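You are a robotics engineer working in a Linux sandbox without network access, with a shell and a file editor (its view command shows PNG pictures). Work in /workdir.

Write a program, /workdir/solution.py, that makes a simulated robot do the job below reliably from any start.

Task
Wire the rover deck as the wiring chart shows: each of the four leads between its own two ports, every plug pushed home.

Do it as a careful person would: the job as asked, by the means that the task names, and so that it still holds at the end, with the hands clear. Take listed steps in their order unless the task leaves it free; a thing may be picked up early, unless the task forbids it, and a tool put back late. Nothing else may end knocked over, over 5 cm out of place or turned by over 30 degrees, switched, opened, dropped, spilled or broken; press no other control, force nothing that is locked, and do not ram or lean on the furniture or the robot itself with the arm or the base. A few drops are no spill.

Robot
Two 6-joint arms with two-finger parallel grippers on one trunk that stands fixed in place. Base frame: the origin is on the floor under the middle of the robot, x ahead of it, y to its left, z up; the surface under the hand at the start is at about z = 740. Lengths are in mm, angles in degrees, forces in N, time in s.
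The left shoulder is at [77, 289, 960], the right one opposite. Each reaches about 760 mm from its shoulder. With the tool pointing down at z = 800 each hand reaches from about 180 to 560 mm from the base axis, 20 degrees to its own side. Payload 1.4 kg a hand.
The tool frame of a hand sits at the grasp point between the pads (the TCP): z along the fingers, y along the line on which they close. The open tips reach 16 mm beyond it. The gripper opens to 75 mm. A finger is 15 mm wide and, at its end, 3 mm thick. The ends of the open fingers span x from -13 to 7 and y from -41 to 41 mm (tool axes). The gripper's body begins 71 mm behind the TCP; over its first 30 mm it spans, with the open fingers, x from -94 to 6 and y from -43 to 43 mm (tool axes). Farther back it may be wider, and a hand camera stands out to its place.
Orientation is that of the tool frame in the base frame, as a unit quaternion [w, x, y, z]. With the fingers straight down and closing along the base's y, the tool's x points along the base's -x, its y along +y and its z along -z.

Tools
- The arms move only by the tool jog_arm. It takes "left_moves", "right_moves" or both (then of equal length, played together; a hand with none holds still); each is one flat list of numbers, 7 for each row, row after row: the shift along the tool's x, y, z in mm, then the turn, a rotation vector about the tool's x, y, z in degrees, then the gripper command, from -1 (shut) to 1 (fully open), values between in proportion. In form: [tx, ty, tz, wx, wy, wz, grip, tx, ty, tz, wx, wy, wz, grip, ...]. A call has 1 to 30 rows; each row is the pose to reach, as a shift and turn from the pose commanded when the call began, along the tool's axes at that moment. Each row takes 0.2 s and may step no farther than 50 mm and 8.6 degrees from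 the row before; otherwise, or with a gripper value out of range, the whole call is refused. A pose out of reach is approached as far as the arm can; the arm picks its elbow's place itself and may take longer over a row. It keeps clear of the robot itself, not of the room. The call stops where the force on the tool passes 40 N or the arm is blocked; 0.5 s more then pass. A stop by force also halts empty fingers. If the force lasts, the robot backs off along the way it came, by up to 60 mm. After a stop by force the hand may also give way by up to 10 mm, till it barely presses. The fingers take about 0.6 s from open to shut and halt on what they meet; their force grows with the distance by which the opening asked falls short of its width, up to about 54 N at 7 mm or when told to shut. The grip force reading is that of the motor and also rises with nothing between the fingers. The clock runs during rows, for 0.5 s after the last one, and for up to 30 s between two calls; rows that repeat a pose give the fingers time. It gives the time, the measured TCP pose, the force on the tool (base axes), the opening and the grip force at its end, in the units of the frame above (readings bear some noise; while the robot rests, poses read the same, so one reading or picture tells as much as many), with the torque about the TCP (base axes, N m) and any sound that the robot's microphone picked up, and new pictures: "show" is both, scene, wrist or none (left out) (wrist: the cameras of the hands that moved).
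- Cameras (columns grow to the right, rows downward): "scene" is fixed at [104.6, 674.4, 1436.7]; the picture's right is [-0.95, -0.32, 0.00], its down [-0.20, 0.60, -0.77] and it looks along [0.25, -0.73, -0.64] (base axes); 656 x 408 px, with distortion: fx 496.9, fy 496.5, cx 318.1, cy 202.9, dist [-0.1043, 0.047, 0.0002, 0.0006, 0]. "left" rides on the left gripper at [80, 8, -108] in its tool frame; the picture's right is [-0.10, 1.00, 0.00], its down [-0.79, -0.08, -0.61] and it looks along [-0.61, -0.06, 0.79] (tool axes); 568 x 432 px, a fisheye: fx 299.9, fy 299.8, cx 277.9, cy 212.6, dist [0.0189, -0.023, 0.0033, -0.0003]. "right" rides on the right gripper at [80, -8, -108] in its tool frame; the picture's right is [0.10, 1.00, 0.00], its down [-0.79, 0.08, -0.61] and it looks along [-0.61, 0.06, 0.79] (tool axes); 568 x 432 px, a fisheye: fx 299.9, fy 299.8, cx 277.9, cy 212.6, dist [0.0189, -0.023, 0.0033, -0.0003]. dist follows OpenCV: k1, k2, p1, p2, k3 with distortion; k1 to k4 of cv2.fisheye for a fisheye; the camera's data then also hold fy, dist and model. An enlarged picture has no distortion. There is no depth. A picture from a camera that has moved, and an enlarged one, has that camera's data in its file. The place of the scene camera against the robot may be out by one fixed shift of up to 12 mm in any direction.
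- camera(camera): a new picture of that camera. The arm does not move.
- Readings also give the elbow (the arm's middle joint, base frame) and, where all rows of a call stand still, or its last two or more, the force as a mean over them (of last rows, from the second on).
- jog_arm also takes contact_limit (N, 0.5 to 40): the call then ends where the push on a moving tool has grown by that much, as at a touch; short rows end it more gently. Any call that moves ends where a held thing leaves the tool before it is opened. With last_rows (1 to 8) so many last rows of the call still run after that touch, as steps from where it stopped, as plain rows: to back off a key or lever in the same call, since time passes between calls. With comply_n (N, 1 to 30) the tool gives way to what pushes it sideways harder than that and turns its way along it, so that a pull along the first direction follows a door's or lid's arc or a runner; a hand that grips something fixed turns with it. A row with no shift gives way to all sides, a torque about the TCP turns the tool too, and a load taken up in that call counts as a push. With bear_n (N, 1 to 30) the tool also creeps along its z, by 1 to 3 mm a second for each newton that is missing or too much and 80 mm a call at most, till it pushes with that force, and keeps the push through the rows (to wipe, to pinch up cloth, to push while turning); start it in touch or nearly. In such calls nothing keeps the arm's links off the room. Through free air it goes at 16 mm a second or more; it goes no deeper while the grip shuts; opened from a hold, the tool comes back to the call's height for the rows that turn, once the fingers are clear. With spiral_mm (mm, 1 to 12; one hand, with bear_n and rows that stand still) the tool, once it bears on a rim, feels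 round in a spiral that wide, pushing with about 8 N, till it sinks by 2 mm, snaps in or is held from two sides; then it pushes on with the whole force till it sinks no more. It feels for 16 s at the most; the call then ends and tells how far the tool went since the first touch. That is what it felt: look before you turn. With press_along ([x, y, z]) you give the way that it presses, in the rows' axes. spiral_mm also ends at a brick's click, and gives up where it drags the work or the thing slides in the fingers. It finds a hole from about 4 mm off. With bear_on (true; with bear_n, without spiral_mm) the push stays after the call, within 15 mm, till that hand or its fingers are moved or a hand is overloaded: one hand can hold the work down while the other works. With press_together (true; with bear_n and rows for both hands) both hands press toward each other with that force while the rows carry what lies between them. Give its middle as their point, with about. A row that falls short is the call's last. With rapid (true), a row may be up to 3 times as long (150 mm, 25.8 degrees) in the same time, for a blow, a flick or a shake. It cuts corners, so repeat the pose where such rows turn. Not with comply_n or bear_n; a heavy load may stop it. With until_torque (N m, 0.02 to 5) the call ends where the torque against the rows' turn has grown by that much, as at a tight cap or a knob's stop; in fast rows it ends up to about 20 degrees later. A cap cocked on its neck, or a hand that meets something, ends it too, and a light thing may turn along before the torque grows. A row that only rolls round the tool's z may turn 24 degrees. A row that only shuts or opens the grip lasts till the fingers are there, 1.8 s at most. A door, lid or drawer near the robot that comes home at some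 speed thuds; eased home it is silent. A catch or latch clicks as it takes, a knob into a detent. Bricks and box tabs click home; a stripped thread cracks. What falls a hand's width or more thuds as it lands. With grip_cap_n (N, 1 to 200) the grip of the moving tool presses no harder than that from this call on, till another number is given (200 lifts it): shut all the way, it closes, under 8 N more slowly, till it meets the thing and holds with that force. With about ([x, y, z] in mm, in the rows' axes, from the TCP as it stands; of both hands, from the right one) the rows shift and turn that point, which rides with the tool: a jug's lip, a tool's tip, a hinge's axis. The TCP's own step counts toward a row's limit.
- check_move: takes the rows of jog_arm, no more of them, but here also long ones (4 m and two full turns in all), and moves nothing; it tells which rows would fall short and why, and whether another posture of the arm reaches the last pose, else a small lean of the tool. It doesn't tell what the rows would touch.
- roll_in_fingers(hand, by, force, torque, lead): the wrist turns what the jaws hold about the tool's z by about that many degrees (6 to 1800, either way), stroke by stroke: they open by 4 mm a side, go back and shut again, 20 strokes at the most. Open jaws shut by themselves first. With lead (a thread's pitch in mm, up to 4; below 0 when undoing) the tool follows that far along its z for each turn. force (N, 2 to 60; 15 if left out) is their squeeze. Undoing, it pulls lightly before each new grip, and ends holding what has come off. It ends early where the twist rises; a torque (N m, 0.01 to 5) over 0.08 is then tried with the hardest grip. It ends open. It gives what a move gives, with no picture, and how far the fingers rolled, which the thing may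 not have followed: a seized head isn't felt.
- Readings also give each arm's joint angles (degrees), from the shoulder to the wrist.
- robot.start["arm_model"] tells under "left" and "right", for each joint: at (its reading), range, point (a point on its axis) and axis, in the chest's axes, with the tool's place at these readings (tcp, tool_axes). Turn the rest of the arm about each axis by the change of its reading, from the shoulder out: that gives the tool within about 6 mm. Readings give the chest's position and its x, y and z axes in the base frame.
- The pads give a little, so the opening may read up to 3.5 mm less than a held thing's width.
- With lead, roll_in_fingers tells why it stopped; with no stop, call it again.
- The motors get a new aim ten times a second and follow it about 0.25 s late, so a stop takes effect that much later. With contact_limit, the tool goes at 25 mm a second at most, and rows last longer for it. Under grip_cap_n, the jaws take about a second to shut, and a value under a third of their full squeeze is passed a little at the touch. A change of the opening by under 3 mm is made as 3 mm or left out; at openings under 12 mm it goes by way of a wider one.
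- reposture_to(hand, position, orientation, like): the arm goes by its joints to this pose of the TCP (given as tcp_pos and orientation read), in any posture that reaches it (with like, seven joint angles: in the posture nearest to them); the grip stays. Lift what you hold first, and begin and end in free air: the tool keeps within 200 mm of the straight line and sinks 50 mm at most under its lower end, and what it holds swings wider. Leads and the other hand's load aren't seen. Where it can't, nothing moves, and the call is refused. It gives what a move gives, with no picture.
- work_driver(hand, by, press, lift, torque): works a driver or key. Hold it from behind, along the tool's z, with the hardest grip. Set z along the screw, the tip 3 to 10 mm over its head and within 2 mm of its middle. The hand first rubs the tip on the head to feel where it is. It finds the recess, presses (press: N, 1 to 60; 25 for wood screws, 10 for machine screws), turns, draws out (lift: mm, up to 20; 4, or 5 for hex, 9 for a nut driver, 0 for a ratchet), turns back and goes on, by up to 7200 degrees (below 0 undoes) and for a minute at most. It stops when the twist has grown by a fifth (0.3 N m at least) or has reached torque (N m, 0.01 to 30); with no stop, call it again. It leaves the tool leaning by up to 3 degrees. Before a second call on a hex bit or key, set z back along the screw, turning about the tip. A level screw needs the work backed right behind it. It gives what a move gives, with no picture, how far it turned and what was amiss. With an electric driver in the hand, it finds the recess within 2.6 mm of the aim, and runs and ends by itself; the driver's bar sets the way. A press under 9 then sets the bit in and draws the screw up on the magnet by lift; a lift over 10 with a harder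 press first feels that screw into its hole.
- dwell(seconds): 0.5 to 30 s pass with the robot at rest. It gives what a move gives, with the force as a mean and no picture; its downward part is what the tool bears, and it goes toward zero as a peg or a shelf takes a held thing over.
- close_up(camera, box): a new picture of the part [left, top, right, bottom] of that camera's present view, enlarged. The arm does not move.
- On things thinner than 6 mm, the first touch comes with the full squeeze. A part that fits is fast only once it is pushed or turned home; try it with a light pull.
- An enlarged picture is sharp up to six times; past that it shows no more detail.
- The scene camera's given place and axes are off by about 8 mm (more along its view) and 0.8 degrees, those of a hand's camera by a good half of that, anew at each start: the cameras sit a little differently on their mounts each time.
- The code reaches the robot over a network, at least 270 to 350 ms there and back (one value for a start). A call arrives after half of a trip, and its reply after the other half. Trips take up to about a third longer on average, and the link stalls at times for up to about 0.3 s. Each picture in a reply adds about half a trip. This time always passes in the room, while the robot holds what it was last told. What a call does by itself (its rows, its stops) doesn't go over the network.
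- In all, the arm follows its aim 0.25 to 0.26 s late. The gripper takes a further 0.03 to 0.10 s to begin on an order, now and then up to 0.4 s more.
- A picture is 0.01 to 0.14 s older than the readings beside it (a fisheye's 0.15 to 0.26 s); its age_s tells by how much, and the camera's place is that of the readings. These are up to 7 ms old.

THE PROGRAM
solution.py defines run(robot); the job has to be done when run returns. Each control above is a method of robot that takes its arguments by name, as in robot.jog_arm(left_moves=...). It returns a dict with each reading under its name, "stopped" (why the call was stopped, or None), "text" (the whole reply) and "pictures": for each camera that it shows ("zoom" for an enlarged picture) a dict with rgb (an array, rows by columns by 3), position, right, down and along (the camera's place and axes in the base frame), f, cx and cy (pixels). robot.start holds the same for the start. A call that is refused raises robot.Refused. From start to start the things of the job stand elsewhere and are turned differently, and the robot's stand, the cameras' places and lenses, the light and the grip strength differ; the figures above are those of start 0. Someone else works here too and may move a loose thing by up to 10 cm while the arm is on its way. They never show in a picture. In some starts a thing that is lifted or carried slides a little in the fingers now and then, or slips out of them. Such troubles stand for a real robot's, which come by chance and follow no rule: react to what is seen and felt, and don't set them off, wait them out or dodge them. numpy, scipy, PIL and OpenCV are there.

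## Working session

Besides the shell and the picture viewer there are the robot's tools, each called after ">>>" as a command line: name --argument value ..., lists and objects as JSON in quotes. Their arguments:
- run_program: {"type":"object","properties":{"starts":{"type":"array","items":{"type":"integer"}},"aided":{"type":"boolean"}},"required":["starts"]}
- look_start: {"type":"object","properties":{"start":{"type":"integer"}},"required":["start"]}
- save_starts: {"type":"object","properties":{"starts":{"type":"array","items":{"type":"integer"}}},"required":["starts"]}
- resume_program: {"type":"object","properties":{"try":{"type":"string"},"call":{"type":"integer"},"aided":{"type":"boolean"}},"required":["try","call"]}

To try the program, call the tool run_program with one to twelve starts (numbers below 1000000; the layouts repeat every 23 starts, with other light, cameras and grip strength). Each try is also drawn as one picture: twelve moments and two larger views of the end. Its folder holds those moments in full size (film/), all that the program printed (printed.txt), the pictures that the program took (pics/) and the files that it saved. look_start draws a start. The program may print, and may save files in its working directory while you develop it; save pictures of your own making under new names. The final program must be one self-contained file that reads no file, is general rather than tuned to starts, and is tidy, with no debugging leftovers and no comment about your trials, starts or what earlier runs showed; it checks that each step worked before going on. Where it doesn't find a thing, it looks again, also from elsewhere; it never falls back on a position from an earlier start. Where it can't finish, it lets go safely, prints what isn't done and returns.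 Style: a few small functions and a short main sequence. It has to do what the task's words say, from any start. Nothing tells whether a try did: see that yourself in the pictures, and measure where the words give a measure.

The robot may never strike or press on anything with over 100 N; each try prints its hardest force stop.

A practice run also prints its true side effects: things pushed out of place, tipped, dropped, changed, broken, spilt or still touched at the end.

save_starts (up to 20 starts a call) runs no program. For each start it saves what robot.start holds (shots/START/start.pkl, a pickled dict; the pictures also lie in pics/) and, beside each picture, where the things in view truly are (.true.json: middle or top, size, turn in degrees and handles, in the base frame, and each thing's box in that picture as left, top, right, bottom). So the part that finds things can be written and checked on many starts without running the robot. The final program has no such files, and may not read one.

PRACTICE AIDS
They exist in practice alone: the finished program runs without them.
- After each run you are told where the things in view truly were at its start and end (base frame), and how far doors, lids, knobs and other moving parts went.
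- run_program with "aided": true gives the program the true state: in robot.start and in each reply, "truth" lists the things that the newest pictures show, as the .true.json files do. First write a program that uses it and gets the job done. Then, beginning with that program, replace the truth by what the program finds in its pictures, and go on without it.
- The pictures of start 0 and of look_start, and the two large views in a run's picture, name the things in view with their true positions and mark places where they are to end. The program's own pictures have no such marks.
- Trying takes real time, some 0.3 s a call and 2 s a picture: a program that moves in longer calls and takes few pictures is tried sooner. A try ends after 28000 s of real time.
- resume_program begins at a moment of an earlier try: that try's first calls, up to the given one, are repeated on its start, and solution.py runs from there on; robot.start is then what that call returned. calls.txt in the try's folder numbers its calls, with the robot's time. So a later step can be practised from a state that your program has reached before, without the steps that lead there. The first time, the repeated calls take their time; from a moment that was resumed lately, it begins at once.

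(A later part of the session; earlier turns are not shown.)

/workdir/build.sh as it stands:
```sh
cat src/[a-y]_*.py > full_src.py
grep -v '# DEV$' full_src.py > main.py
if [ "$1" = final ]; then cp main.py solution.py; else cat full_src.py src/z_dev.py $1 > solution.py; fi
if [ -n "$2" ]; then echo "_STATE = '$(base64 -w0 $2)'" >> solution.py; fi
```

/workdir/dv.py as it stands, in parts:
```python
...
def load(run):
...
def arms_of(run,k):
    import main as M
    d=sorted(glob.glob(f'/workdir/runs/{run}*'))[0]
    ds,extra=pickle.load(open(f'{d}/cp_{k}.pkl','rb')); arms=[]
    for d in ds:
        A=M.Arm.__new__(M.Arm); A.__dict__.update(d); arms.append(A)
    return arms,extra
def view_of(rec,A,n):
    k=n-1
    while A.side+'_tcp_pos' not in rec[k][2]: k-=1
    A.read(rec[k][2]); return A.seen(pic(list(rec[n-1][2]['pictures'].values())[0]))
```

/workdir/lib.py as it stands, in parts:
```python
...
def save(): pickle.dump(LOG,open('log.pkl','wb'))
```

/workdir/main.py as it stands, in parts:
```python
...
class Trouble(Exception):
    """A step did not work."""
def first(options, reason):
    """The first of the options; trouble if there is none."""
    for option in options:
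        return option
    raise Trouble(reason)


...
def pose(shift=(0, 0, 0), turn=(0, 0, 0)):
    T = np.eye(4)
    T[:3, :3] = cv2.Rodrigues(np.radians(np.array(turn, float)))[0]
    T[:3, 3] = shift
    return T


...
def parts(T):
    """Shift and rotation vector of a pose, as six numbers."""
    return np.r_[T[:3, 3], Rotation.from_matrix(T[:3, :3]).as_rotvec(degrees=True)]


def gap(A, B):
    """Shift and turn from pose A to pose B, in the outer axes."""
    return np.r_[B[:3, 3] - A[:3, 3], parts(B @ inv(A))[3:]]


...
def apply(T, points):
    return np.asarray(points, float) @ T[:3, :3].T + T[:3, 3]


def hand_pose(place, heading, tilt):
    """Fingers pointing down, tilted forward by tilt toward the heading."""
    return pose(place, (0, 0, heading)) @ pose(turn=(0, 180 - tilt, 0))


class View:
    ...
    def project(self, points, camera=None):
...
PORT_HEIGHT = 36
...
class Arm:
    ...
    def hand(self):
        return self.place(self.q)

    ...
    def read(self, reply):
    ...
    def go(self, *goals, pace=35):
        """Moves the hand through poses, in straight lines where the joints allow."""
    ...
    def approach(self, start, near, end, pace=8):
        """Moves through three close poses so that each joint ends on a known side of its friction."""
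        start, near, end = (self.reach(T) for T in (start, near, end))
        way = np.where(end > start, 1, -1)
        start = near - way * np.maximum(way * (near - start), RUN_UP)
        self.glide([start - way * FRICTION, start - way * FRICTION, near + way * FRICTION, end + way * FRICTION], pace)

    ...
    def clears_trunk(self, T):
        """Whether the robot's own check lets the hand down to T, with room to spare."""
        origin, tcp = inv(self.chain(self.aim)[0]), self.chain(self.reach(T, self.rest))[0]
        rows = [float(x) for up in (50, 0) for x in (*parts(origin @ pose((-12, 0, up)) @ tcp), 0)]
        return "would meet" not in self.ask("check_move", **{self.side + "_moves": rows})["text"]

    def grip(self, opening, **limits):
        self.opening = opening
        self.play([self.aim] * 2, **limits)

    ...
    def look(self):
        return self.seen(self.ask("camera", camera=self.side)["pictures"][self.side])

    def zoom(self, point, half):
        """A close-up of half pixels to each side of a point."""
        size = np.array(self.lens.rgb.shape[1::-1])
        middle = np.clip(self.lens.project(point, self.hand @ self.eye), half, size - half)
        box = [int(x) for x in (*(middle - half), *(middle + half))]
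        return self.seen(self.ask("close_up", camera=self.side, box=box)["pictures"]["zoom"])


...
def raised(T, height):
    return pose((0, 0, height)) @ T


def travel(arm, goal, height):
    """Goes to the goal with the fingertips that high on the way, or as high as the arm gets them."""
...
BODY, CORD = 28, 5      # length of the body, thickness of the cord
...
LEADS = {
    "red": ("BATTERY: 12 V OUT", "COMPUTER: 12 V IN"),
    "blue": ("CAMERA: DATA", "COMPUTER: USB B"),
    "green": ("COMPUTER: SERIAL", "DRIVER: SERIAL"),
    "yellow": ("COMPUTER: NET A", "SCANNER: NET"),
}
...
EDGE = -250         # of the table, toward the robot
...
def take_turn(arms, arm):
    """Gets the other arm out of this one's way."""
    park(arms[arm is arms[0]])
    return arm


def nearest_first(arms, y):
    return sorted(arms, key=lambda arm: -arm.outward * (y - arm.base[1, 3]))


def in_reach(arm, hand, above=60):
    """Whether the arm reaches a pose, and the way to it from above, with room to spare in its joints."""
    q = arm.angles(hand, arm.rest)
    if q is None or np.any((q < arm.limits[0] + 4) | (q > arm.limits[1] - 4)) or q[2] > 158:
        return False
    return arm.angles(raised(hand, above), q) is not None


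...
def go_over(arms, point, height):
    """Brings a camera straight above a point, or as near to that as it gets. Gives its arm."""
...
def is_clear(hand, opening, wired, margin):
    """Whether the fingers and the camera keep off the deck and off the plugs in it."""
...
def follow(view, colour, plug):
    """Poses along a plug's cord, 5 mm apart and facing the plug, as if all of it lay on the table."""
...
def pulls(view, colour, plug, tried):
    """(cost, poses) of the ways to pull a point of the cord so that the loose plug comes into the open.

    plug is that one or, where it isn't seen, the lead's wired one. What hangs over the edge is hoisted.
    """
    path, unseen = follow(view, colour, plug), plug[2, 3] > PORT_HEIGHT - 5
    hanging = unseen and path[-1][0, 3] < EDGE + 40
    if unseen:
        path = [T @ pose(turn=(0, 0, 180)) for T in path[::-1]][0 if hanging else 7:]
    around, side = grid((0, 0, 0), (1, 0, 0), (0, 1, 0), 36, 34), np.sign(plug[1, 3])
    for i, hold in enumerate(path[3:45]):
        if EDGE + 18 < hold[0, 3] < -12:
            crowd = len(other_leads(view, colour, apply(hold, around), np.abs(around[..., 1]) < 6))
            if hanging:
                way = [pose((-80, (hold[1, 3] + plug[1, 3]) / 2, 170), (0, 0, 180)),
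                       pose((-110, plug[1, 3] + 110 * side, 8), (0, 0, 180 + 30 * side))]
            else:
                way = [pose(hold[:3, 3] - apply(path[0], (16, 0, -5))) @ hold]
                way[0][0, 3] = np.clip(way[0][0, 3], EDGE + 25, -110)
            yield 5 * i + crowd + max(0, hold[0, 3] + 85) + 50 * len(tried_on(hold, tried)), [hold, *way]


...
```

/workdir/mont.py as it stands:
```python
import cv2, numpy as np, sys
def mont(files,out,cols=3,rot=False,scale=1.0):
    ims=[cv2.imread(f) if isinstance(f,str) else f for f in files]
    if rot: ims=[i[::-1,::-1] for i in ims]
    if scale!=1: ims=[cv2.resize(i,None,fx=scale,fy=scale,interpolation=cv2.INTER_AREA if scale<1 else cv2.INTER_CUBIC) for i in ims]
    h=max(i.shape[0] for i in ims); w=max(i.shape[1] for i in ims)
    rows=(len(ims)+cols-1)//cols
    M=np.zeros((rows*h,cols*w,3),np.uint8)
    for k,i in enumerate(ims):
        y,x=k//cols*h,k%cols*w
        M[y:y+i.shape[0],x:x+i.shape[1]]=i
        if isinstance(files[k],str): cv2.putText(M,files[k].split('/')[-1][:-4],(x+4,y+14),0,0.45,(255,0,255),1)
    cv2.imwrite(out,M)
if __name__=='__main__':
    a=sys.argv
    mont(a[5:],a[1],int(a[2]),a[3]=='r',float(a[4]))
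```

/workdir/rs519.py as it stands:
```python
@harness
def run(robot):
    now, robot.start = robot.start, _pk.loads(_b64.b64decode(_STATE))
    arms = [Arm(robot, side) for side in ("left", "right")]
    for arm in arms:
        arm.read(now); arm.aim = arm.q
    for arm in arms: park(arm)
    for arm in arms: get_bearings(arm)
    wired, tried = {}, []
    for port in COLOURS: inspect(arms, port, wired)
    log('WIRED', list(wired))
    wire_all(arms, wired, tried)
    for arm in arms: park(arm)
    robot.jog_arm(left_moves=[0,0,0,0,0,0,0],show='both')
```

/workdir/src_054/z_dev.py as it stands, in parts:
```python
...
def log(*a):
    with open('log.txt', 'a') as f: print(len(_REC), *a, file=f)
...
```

```bash
cd /workdir && grep -v " reg \|CHECKPOINT" runs/059_start519/log.txt | cut -c1-200 | sed -n 9,75p; python3 - <<'E'
from dv import *
from PIL import Image, ImageDraw
st,rec=load('059_start519')
ns=[i for i,r in enumerate(rec) if i>60 and (r[0]=='camera' or (r[0]=='close_up' and 70<i<80))][:12]
M=Image.new('RGB',(500*4,400*3))
for k,n in enumerate(ns):
    p=list(rec[n][2]['pictures'].values())[0]
    i=Image.open(p['file']).convert('RGB').resize((500,400),Image.LANCZOS)
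    ImageDraw.Draw(i).text((5,5),str(n+1),fill=(255,0,255)); M.paste(i,((k%4)*500,(k//4)*400))
M.save('/tmp/t519.png')
E
```

```text
54 WIRED ['BATTERY: 12 V OUT', 'CAMERA: DATA', 'COMPUTER: SERIAL', 'DRIVER: SERIAL', 'SCANNER: NET']
60 candidate blue [ -6.28 169.6    6.  ] 1187
68 TROUBLE (skip) no hand gets at the blue plug
71 TUG blue [-15.18 151.48   5.66   0.77   1.43 -93.69] 29
73 PULL left 0 0 [array([-68.99, 329.87,   2.5 ,  41.3 ]), array([-124.09,  488.32,    7.5 ,   41.3 ])]
76 down [-1.32 -0.23  3.66] [0.1 1.3 8.4]
78 width 17.5
80 TROUBLE the fingers missed the blue cord
82 inspect CAMERA: DATA 0.68 [-0.18  0.24  0.    1.29  2.4  -1.6 ]
84 inspect COMPUTER: USB B 0.00 [0. 0. 0. 0. 0. 0.]
92 TROUBLE (skip) no hand gets at the blue plug
95 TUG blue [-11.15 173.03   5.73  -1.91  -0.15  89.47] 0
95 TROUBLE no hand gets at the blue lead
97 inspect CAMERA: DATA 0.68 [-0.22  0.18  0.    0.29  2.18 -1.64]
99 inspect COMPUTER: USB B 0.00 [0. 0. 0. 0. 0. 0.]
107 TROUBLE (skip) no hand gets at the blue plug
108 REPLY None ['left hand would fall short: row 1 (row 1: joint 4 at its end (1 is at the shoulder); short by 11.0 mm and 1.0 degrees; another posture of the arm reaches the last pose)']
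110 TUG blue [-10.14 173.49   4.63 -55.24 -44.54  79.66] 0
110 TROUBLE no hand gets at the blue lead
112 inspect CAMERA: DATA 0.68 [-0.22  0.21  0.    0.46  2.23 -1.58]
114 inspect COMPUTER: USB B 0.00 [0. 0. 0. 0. 0. 0.]
122 TROUBLE (skip) no hand gets at the blue plug
125 TUG blue [-10.94 173.26   5.74  -1.63   0.07  89.8 ] 0
125 TROUBLE no hand gets at the blue lead
134 cover 0 0 0.0
134 JOB yellow COMPUTER: NET A [-212.97 -148.85   -0.01   97.46] right 21 34 [  0. 147.   0.] None
137 pick [-216.34 -148.69    4.94    1.04   -0.27   97.28] hand [ 1.96 -1.82 36.12]
139 pick [-215.7  -148.82    4.9     0.72   -0.37   97.22] hand [-1.76 -0.31 11.54]
140 down [-1.43 -1.91  0.3 ] [-0.8 -0.8  6.4]
141 width 15.1
143 held 0.78 [-21.51  -0.17  -6.18  -0.54 147.39  -0.94] 15.1
146 held 0.76 [-21.71  -0.1   -6.03  -0.16 147.43  -1.61] 15.1
149 held 0.81 [-21.88  -0.14  -5.97   0.17 147.6   -1.55] 15.1
149 at [-18.84  -0.66   1.72  -0.12  -0.28   0.15] model [-17.96  -1.25   0.93]
152 REPLY None ['heard: snap']
152 push snap
153 push snap
157 inspect COMPUTER: NET A 1.00 [ 0.02 -0.07  0.    0.19  0.95 -0.02]
166 cover 0 0 3.0
166 JOB red COMPUTER: 12 V IN [-130.48  152.05    0.44 -121.94] left 21 31 [-15.38 146.31   4.56] None
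169 pick [-130.8   151.9     7.64    0.12   -0.   -121.82] hand [ 0.59  0.27 39.44]
171 pick [-129.37  152.24    7.89    0.31   -0.43 -121.79] hand [-1.63 -0.5  12.  ]
172 down [-0.21  1.02  0.7 ] [-1.2  0.8  4.8]
173 width 12.2
175 held 0.63 [-20.95   0.12  -5.28  -0.09 146.91   0.59] 12.0
178 held 0.69 [-20.92   0.15  -5.17  -0.61 147.1    0.93] 12.0
181 held 0.63 [-20.93   0.15  -5.27  -1.48 147.61   0.4 ] 12.0
181 at [-16.64  -0.93   0.77   0.76  -0.94  -0.56] model [-16.28   0.41   0.56]
184 REPLY None ['heard: snap']
185 push snap
186 push snap
190 inspect COMPUTER: 12 V IN 0.99 [ 0.24 -0.01  0.    0.75  3.47  0.08]
192 inspect CAMERA: DATA 0.88 [-0.19  0.24  0.    1.22  1.81 -1.34]
194 inspect COMPUTER: USB B 0.00 [0. 0. 0. 0. 0. 0.]
200 TROUBLE (skip) no hand gets at the blue plug
203 TUG blue [-11.57 124.85   6.07   0.25  -0.61 -81.72] 26
203 TROUBLE no hand gets at the blue lead
205 inspect CAMERA: DATA 0.88 [-0.32  0.21  0.    0.99  2.65 -1.53]
207 inspect COMPUTER: USB B 0.00 [0. 0. 0. 0. 0. 0.]
210 candidate blue [ -8.16 154.47   6.  ] 1176
216 TROUBLE (skip) no hand gets at the blue plug
219 TUG blue [-11.09 120.94   5.84   0.94   0.15 -81.07] 26
219 TROUBLE no hand gets at the blue lead
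221 inspect CAMERA: DATA 0.88 [-0.29  0.23  0.    1.21  2.31 -1.52]
223 inspect COMPUTER: USB B 0.00 [0. 0. 0. 0. 0. 0.]
226 candidate blue [ -8.83 155.11   6.  ] 1180
232 TROUBLE (skip) no hand gets at the blue plug
```

View /tmp/t519.png

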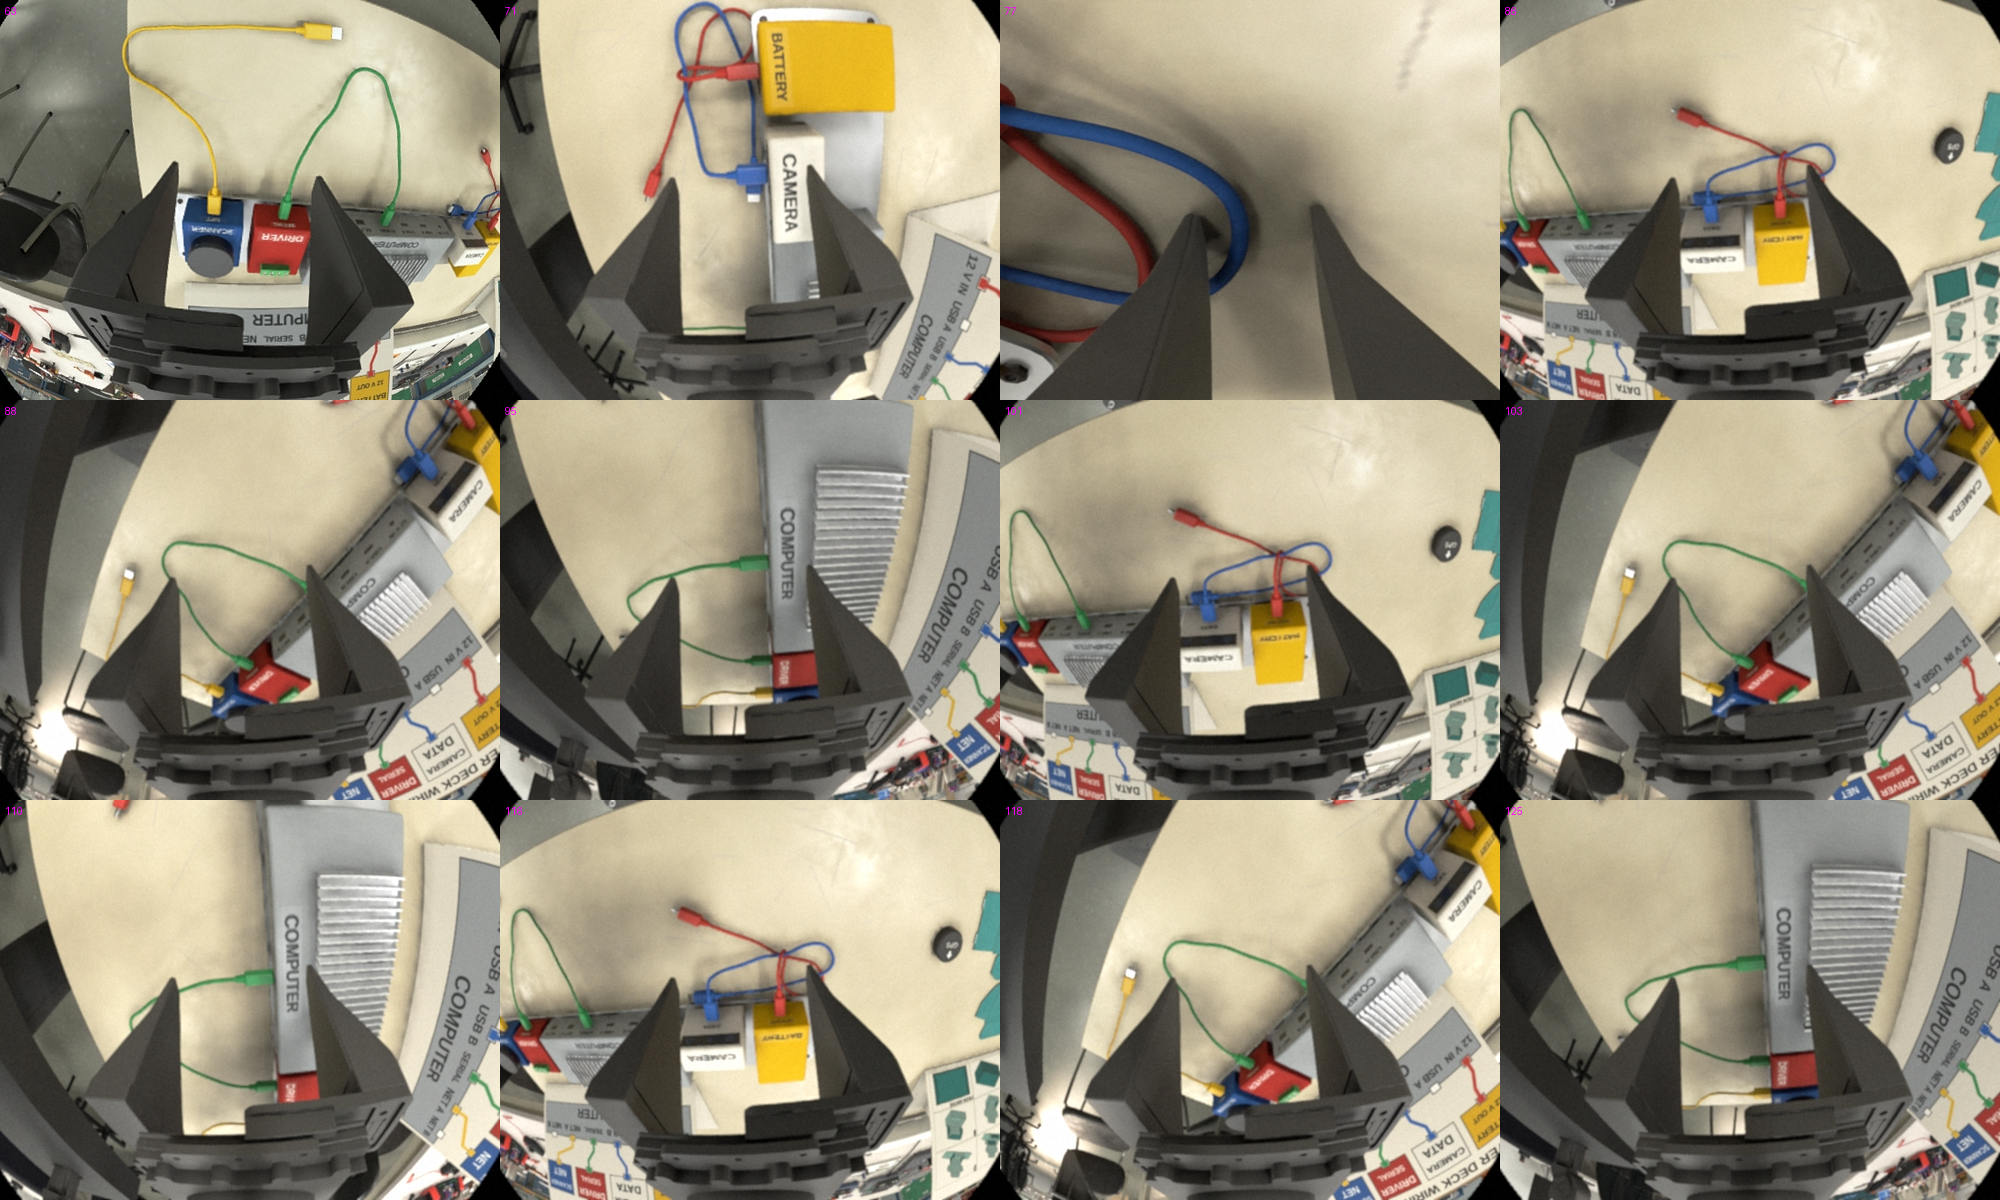

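```bash
cd /workdir && grep -n "CHECKPOINT\|TUG" runs/059_start519/log.txt | cut -c1-120; sed -n '/^def tried_on/,/^def other_leads/p' main.py; sed -n '/^def in_reach/,/^def seen_on/p' main.py; grep -n "^BLOCKS" -A6 main.py; cat > tg.py <<'E'
# usage: tg.py RUN cp call colour x y heading  : draws the followed cord and the feasible holds
from dv import *
from main import *
import main as M
run,cp,n,colour=sys.argv[1],sys.argv[2],int(sys.argv[3]),sys.argv[4]; x,y,h=map(float,sys.argv[5:8])
st,rec=load(run); arms,wired=arms_of(run,cp)
side=list(rec[n-1][2]['pictures'])[0]; A=[a for a in arms if a.side==side][0]
v=view_of(rec,A,n)
ims=[]
for plug in [pose((x,y,6),(0,0,h))]+[wired[p] for p in LEADS[colour] if p in wired]:
    im=cv2.resize(np.clip(v.rgb,0,255).astype(np.uint8)[...,::-1],None,fx=1.7,fy=1.7)
    path=follow(v,colour,plug)
    for T in path: cv2.circle(im,tuple(np.int32(v.project(T[:3,3])*1.7)),2,(255,255,255),-1)
    for cost,way in sorted(pulls(v,colour,plug,[]),key=lambda p:p[0]):
        ok=[]
        for tilt,arm,turn in product((0,15),arms,(0,180)):
            hands=[T@hand_pose((0,0,-CORD/2),turn,tilt) for T in way]
            ok.append([is_clear(hands[0],24,wired,3),is_clear(hands[-1],24,wired,3),in_reach(arm,hands[0],30),in_reach(arm,hands[-1],30)])
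        ok=np.array(ok,bool); print(round(cost),parts(way[0])[[0,1,5]],parts(way[-1])[[0,1]],ok.any(0)*1,ok.all(1).any())
        cv2.circle(im,tuple(np.int32(v.project(way[0][:3,3])*1.7)),3,(0,255,0) if ok.all(1).any() else (255,0,255),-1)
    print(); ims.append(im)
cv2.imwrite('/tmp/tg.png',np.hstack(ims))
E
python3 tg.py 059_start519 6 203 blue -11.57 124.85 -81.72
```

```text
18:54 CHECKPOINT 0
21:71 TUG blue [-15.18 151.48   5.66   0.77   1.43 -93.69] 29
26:80 CHECKPOINT 1
32:95 TUG blue [-11.15 173.03   5.73  -1.91  -0.15  89.47] 0
34:95 CHECKPOINT 2
41:110 TUG blue [-10.14 173.49   4.63 -55.24 -44.54  79.66] 0
43:110 CHECKPOINT 3
49:125 TUG blue [-10.94 173.26   5.74  -1.63   0.07  89.8 ] 0
51:125 CHECKPOINT 4
69:157 CHECKPOINT 5
87:190 CHECKPOINT 6
93:203 TUG blue [-11.57 124.85   6.07   0.25  -0.61 -81.72] 26
95:203 CHECKPOINT 7
102:219 TUG blue [-11.09 120.94   5.84   0.94   0.15 -81.07] 26
104:219 CHECKPOINT 8
111:235 TUG blue [-10.96 121.22   5.83   1.1    0.06 -81.07] 26
113:235 CHECKPOINT 9
119:248 TUG blue [-11.44 124.52   6.09   0.11  -0.64 -81.73] 26
121:248 CHECKPOINT 10
127:261 TUG blue [-11.78 124.38   6.08   0.29  -0.72 -81.72] 26
129:261 CHECKPOINT 11
136:277 TUG blue [-11.06 120.93   5.8    1.1    0.22 -81.11] 26
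def tried_on(plug, tried):
    """The grips that were tried on a plug where it still lies."""
    return [grip for place, grip in tried if norm(gap(place, plug)[:3]) < 12]


def pair_up(plugs, ports, tried):
    """(plug, port) so that the lead stays uncrossed, in the order in which to try them."""
    on_right = [any(apply(inv(plug), apply(other, MIDDLE))[1] > 1 for other in plugs) for plug in plugs]
    pairs = [(plug, ports[-1 if right else 0]) for plug, right in zip(plugs, on_right)]
    return sorted(pairs, key=lambda pair: (len(tried_on(pair[0], tried)) // 2, ORDER.index(pair[1])))


def go_over(arms, point, height):
    """Brings a camera straight above a point, or as near to that as it gets. Gives its arm."""
    for (tilt, behind), arm, heading in product(OVERHEAD, nearest_first(arms, point[1]), (0, -45, -90, 45)):
        hand = hand_pose((0, 0, height), heading * arm.outward, tilt)
        hand[:2, 3] = point[:2] - (hand @ arm.eye)[:2, 3] + hand[:2, 0] * behind
        if in_reach(arm, hand, 0) and take_turn(arms, arm).clears_trunk(hand):
            arm.opening = 75
            travel(arm, hand, 100)
            return arm
    raise Trouble("no camera gets over the lead")


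def other_leads(view, colour, points, own):
def in_reach(arm, hand, above=60):
    """Whether the arm reaches a pose, and the way to it from above, with room to spare in its joints."""
    q = arm.angles(hand, arm.rest)
    if q is None or np.any((q < arm.limits[0] + 4) | (q > arm.limits[1] - 4)) or q[2] > 158:
        return False
    return arm.angles(raised(hand, above), q) is not None


def seen_on(view, colour, port, point):
783:BLOCKS = [(-6, 0, 320, 14), (0, 0, 305, 62), (0, 175, 42, 83), (6, -259, 45, 82), (30, 0, 120, 75)]
784-
785-
786-def take_turn(arms, arm):
787-    """Gets the other arm out of this one's way."""
788-    park(arms[arm is arms[0]])
789-    return arm
88 [-21.91 200.17 -86.72] [-110.    255.53] [0 1 1 1] False
92 [-22.63 205.12 -81.72] [-110.    265.42] [0 1 1 1] False
97 [-23.35 210.06 -81.72] [-110.    275.32] [0 1 1 1] False
102 [-22.59 215.23 -81.72] [-110.    285.65] [0 1 1 1] False
107 [-22.87 220.22 -86.72] [-110.    295.63] [0 1 1 1] False
111 [-21.62 195.18 -86.72] [-110.    245.54] [0 1 1 1] False
112 [-23.16 225.21 -86.72] [-110.    305.61] [0 1 1 1] False
117 [-23.44 230.2  -86.72] [-110.   315.6] [0 1 1 1] False
121 [-24.16 235.15 -81.72] [-110.    325.49] [0 1 1 1] False
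125 [-24.88 240.1  -81.72] [-110.    335.39] [0 1 1 1] False
155 [-25.6  245.05 -81.72] [-110.    345.28] [0 1 1 1] False
200 [-22.82 189.97 -81.72] [-110.    235.13] [0 1 1 1] False
205 [-24.63 299.76 -91.72] [-110.   454.7] [0 1 1 1] False
276 [-22.1  185.02 -76.72] [-110.    225.23] [0 1 1 1] False
278 [-24.78 294.76 -96.72] [-110.    444.71] [0 1 1 1] False
297 [-26.32 250.   -81.72] [-110.    355.18] [0 1 1 1] False
338 [-20.95 180.16 -76.72] [-110.   215.5] [0 1 1 1] False
364 [-19.8  175.29 -71.72] [-110.    205.77] [0 1 1 1] False
388 [-25.37 289.79 -96.72] [-110.    434.78] [0 1 1 1] False
471 [-27.04 254.94 -81.72] [-110.    365.07] [0 1 1 1] False
546 [-25.95 284.83 -96.72] [-110.    424.85] [0 1 1 1] False
592 [-27.33 259.94 -86.72] [-110.    375.06] [0 1 1 1] False
642 [-27.62 264.93 -86.72] [-110.    385.04] [0 1 1 1] False
661 [-27.9  269.92 -86.72] [-110.    395.03] [0 1 1 1] False
666 [-28.19 274.91 -86.72] [-110.    405.01] [0 1 1 1] False
666 [-28.04 279.91 -91.72] [-110.  415.] [0 1 1 1] False

156 [-49.01 172.45 173.43] [-110.     52.49] [0 1 1 1] False
166 [-44.04 171.88 173.43] [-110.     51.34] [0 1 1 1] False
177 [-70.62 241.62  93.43] [-110.    190.83] [0 1 1 1] False
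182 [-70.32 236.63  98.43] [-110.    180.85] [0 1 1 1] False
187 [-69.59 231.68  98.43] [-110.    170.96] [1 1 1 1] True
193 [-68.85 226.74  93.43] [-110.    161.06] [1 1 1 1] True
195 [-70.92 246.61  93.43] [-110.    200.81] [1 1 1 1] True
196 [-68.55 221.75  93.43] [-110.    151.08] [1 1 1 1] True
201 [-68.26 216.75  93.43] [-110.   141.1] [0 1 1 1] False
206 [-67.96 211.76  93.43] [-110.    131.12] [1 1 1 1] False
209 [-67.66 206.77  93.43] [-110.    121.14] [1 1 1 1] False
212 [-67.36 201.78  93.43] [-110.    111.15] [1 1 1 1] False
213 [-67.06 196.79  98.43] [-110.    101.17] [1 1 1 1] False
222 [-66.33 191.84 103.43] [-110.     91.28] [1 1 1 1] False
228 [-39.13 169.3  178.43] [-110.    46.2] [0 1 1 1] False
238 [-53.9  173.45 168.43] [-110.     54.49] [1 1 1 1] False
241 [-65.17 186.98 108.43] [-110.     81.55] [1 1 1 1] False
247 [-58.47 174.6  148.43] [-110.     56.79] [1 1 1 1] False
259 [-70.35 251.58  83.43] [-110.    210.75] [1 1 1 1] True
268 [-62.01 177.49 123.43] [-110.     62.58] [1 1 1 1] False
276 [-63.59 182.24 108.43] [-110.     72.07] [1 1 1 1] False
291 [-69.77 256.55  83.43] [-110.    220.68] [0 1 1 1] False
301 [-69.2  261.51  83.43] [-110.    230.62] [0 1 1 1] False
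```

View /tmp/tg.png

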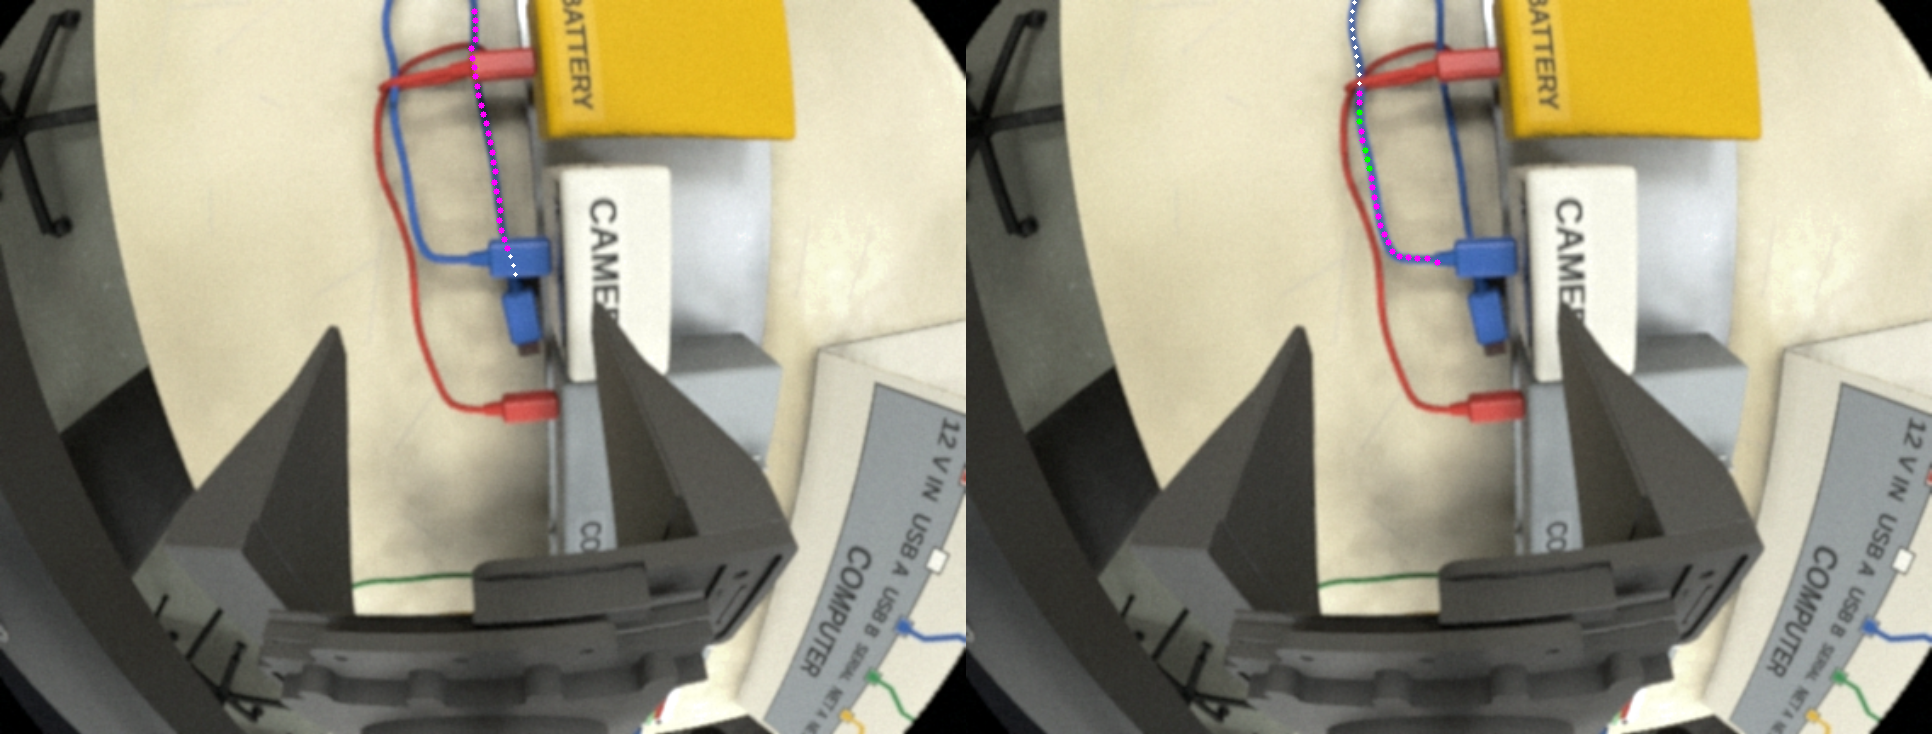

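```bash
cd /workdir && python3 - <<'E'
import glob,json
import numpy as np
seen=set()
for f in sorted(glob.glob('shots/*/pics/*.true.json')):
    d=json.load(open(f)); d=d if isinstance(d,list) else d.get('things',[])
    s=int(f.split('/')[1])
    for t in d:
        n=t.get('name','')
        if 'lead' in n or 'plug' in n or (s%23,n) in seen: continue
        seen.add((s%23,n))
        c=t.get('centre') or t.get('top')
        if c and abs(c[1])<640 and c[0]<720: print(s%23,n,c,t.get('size'))
E
sed -n '/^def tug/,$p' src/f_tug.py
```

```text
1 gps receiver [460.0, 470.0, 748.0] [52.0, 52.0, 16.0]
1 teal mailer right inner wall [424.0, 567.0, 741.0] None
1 teal mailer right wall top [424.0, 599.0, 741.0] None
11 gps receiver [410.0, 470.0, 748.0] [52.0, 52.0, 16.0]
11 wiring chart [714.0, -55.0, 873.0] [420.0, 193.0, 265.0]
13 gps receiver [410.0, 570.0, 748.0] [52.0, 52.0, 16.0]
3 gps receiver [410.0, 570.0, 748.0] [52.0, 52.0, 16.0]
6 wiring chart [704.0, 101.0, 873.0] [420.0, 193.0, 265.0]
7 gps receiver [410.0, 470.0, 748.0] [52.0, 52.0, 16.0]
9 gps receiver [410.0, 620.0, 748.0] [52.0, 52.0, 16.0]
18 gps receiver [460.0, 570.0, 748.0] [52.0, 52.0, 16.0]
4 gps receiver [410.0, 470.0, 748.0] [52.0, 52.0, 16.0]
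17 gps receiver [460.0, 520.0, 748.0] [52.0, 52.0, 16.0]
17 teal mailer right inner wall [423.0, 617.0, 741.0] None
6 gps receiver [410.0, 620.0, 748.0] [52.0, 52.0, 16.0]
12 gps receiver [410.0, 470.0, 748.0] [52.0, 52.0, 16.0]
2 gps receiver [410.0, 570.0, 748.0] [52.0, 52.0, 16.0]
8 gps receiver [410.0, 470.0, 748.0] [52.0, 52.0, 16.0]
8 teal mailer right inner wall [373.0, 567.0, 741.0] None
8 teal mailer right wall top [373.0, 599.0, 741.0] None
10 gps receiver [460.0, 470.0, 748.0] [52.0, 52.0, 16.0]
12 teal mailer right inner wall [373.0, 567.0, 741.0] None
12 teal mailer right wall top [373.0, 599.0, 741.0] None
def tug(arms, colour, plug, wired, tried):
    """Draws a plug that no hand gets at into the open, by a free stretch of its cord."""
    view = go_over(arms, apply(plug, (-200 if plug[2, 3] > PORT_HEIGHT - 5 else -100, 0, 0)), 130).look()
    ways = [way for _, way in sorted(pulls(view, colour, plug, tried), key=lambda pull: pull[0])]
    log('TUG', colour, parts(plug), len(ways))  # DEV
    for way, tilt, arm, turn in product(ways, (0, 15), nearest_first(arms, plug[1, 3]), (0, 180)):
        hands = [T @ hand_pose((0, 0, -CORD / 2), turn, tilt) for T in way]
        if all(is_clear(hand, 24, wired, 3) and in_reach(arm, hand, 30) for hand in hands):
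            if all(take_turn(arms, arm).clears_trunk(hand) for hand in hands):
                break
    else:
        raise Trouble(f"no hand gets at the {colour} lead")
    log('PULL', arm.side, tilt, turn, [parts(T)[[0, 1, 2, 5]] for T in way])  # DEV
    tried.append((way[0], None))
    arm.opening = 24
    travel(arm, raised(hands[0], 40), 90)
    try:
        arm.approach(*[raised(hands[0], height) for height in (30, 10, -6)], pace=4)
        log('down', gap(hands[0], arm.hand)[:3], arm.force)  # DEV
        arm.zoom(arm.hand[:3, 3], 100)  # DEV
        arm.grip(0, grip_cap_n=4)       # so lightly that a taut cord slides, and its wired plug stays in
        log('width', arm.width)  # DEV
        if not 0.5 < arm.width < 12:
            raise Trouble(f"the fingers missed the {colour} cord")
        arm.go(*hands[1:], pace=15)
        log('pulled', gap(hands[-1], arm.hand)[:3], arm.force, arm.width)  # DEV
        arm.look()  # DEV
    finally:
        arm.grip(24, grip_cap_n=200)
        arm.go(raised(arm.hand, 50))
```

```bash
cd /workdir && python3 - <<'E'
p='/workdir/src/f_tug.py'
s=open(p).read()
head=s[:s.index('def tug(')]
head=head.replace("way[0][0, 3] = np.clip(way[0][0, 3], EDGE + 25, -110)","way[0][:2, 3] = np.clip(way[0][:2, 3], (EDGE + 25, -390), (-110, 390))")
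tail='''def ways_to_pull(arms, colour, plug, wired, tried):
    """(arm, hold, poses of the hand) for pulls at a plug's cord, which is looked at from more and more places."""
    turned = plug @ pose((-BODY, 0, 0), (0, 0, 180))        # a half hidden plug may be seen the wrong way round
    for behind, end in [(200, plug)] if plug[2, 3] > PORT_HEIGHT - 5 else product((100, 180), (plug, turned)):
        view = go_over(arms, np.minimum(apply(end, (-behind, 0, 0))[:2], (0, np.inf)), 130).look()
        ways = [way for _, way in sorted(pulls(view, colour, end, tried), key=lambda pull: pull[0])]
        log('TUG', colour, parts(end), behind, len(ways))  # DEV
        for way, tilt, arm, turn in product(ways, (0, 15), nearest_first(arms, plug[1, 3]), (0, 180)):
            hands = [T @ hand_pose((0, 0, -CORD / 2), turn, tilt) for T in way]
            if all(is_clear(hand, 24, wired, 3) and in_reach(arm, hand, 30) for hand in hands):
                if all(take_turn(arms, arm).clears_trunk(hand) for hand in hands):
                    log('PULL', arm.side, tilt, turn, [parts(T)[[0, 1, 2, 5]] for T in way])  # DEV
                    yield arm, way[0], hands


def tug(arms, colour, plug, wired, tried):
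    """Draws a plug that no hand gets at into the open, by a free stretch of its cord."""
    arm, hold, hands = first(ways_to_pull(arms, colour, plug, wired, tried), f"no hand gets at the {colour} lead")
    tried.append((hold, None))
    arm.opening = 24
    travel(arm, raised(hands[0], 40), 90)
    try:
        arm.approach(*[raised(hands[0], height) for height in (30, 10, -6)], pace=4)
        log('down', gap(hands[0], arm.hand)[:3], arm.force)  # DEV
        arm.zoom(arm.hand[:3, 3], 100)  # DEV
        arm.grip(0)
        log('width', arm.width)  # DEV
        if not 0.5 < arm.width < 12:
            raise Trouble(f"the fingers missed the {colour} cord")
        arm.grip(0, grip_cap_n=4)       # so lightly that a taut cord slides, and a wired plug stays in
        log('eased', arm.width)  # DEV
        arm.go(*hands[1:], pace=15)
        log('pulled', gap(hands[-1], arm.hand)[:3], arm.force, arm.width)  # DEV
        arm.look()  # DEV
    finally:
        arm.grip(24, grip_cap_n=200)
        arm.go(raised(arm.hand, 50))


'''
open(p,'w').write(head+tail)
E
sed -n '/^def first/,/^def /p' main.py; sh build.sh rs519.py shots/519/start.pkl; python3 -c "import solution"; awk '{ if (length>120) print FILENAME": "FNR": "length }' main.py
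```

```text
def first(options, reason):
    """The first of the options; trouble if there is none."""
    for option in options:
        return option
    raise Trouble(reason)


# ---------------------------------------------------------------- poses and pictures

def pose(shift=(0, 0, 0), turn=(0, 0, 0)):
def first_fix(view):
    """Registers a view whose distance from the deck is little known."""
    guess, tried = view.camera, []
    for scale in (1, 0.94, 1.06, 0.88, 1.13, 0.82, 1.2):
        view.camera = nudged(guess, np.r_[(scale - 1) * (guess[:3, 3] - [0, 0, LABEL_HEIGHT]), 0, 0, 0])
        tried.append((len(match_marks(view, False, 45)[0]), view.camera))
    for _, view.camera in sorted(tried, key=lambda t: -t[0])[:3]:
        if register(view, 42, 14):
            return True
    return False


def fingertips(view, eye):
```

>>> resume_program --try "055_start519" --call 314

```text
start 519: the program ran to its end; ended at 1980 s after 617 calls; force stops 1, the hardest at 40 N; side effects: none; picture: runs/060_start519/film.png
truly, at the start (base frame, mm): red deck lead middle [356.0, 208.0, 744.0]; red plug middle [286.0, 121.0, 746.0], turned 156.0 degrees; red plug middle [329.0, 100.0, 746.0], turned 154.0 degrees; blue deck lead middle [380.0, 238.0, 746.0]; blue plug middle [414.0, 131.0, 746.0], turned -150.0 degrees; blue plug middle [453.0, 154.0, 746.0], turned -150.0 degrees; green deck lead middle [434.0, -225.0, 743.0]; green plug middle [417.0, -112.0, 746.0], turned -3.0 degrees; green plug middle [463.0, -114.0, 746.0], turned -3.0 degrees; yellow deck lead middle [339.0, -211.0, 743.0]; yellow plug middle [264.0, -113.0, 747.0], turned 27.0 degrees; yellow plug middle [305.0, -93.0, 747.0], turned 27.0 degrees
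truly, at the end (base frame, mm): red deck lead middle [424.0, 219.0, 761.0]; red plug middle [466.0, 150.0, 776.0], turned -90.0 degrees; red plug middle [466.0, 312.0, 776.0], turned -88.0 degrees; blue deck lead middle [431.0, 183.0, 755.0]; blue plug middle [465.0, 70.0, 775.0], turned -90.0 degrees; blue plug middle [466.0, 225.0, 776.0], turned -90.0 degrees; green deck lead middle [363.0, -44.0, 758.0]; green plug middle [468.0, 30.0, 776.0], turned -90.0 degrees; green plug middle [468.0, -122.0, 776.0], turned -90.0 degrees; yellow deck lead middle [358.0, -110.0, 758.0]; yellow plug middle [468.0, -10.0, 776.0], turned -90.0 degrees; yellow plug middle [468.0, -210.0, 776.0], turned -91.0 degrees; gps receiver middle [410.0, 570.0, 748.0], turned -90.0 degrees; teal mailer right inner wall middle [373.0, 667.0, 741.0], turned to 0.0 degrees (shut 90.0, open 0.0); teal mailer right wall top middle [373.0, 699.0, 741.0], turned to 0.0 degrees (shut 90.0, open 0.0)
truly, parts that move: teal mailer right inner wall turns from 90 (shut) to 0 (open) degrees: 0 at the start, 0 to 0 on the way, 0 at the end; teal mailer right back ear turns from 90 (shut) to 0 (open) degrees: 0 at the start, 0 to 0 on the way, 0 at the end; teal mailer right lid wing turns from 90 (shut) to 0 (open) degrees: 0 at the start, 0 to 0 on the way, 0 at the end; teal mailer right wall top turns from 90 (shut) to 0 (open) degrees: 0 at the start, 0 to 0 on the way, 0 at the end; teal mailer right outer wall turns from 90 (shut) to 0 (open) degrees: -0 at the start, -0 to -0 on the way, -0 at the end; teal mailer right front ear turns from 90 (shut) to 0 (open) degrees: -0 at the start, -0 to -0 on the way, -0 at the end
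Trying again: the left arm halted: stopped in row 1 (left hand): the force on the tool passed its limit at 40 N (the readings are from after the stop); the commanded pose is now the measured one
Trying again: the fingers did not close on the blue plug alone
```

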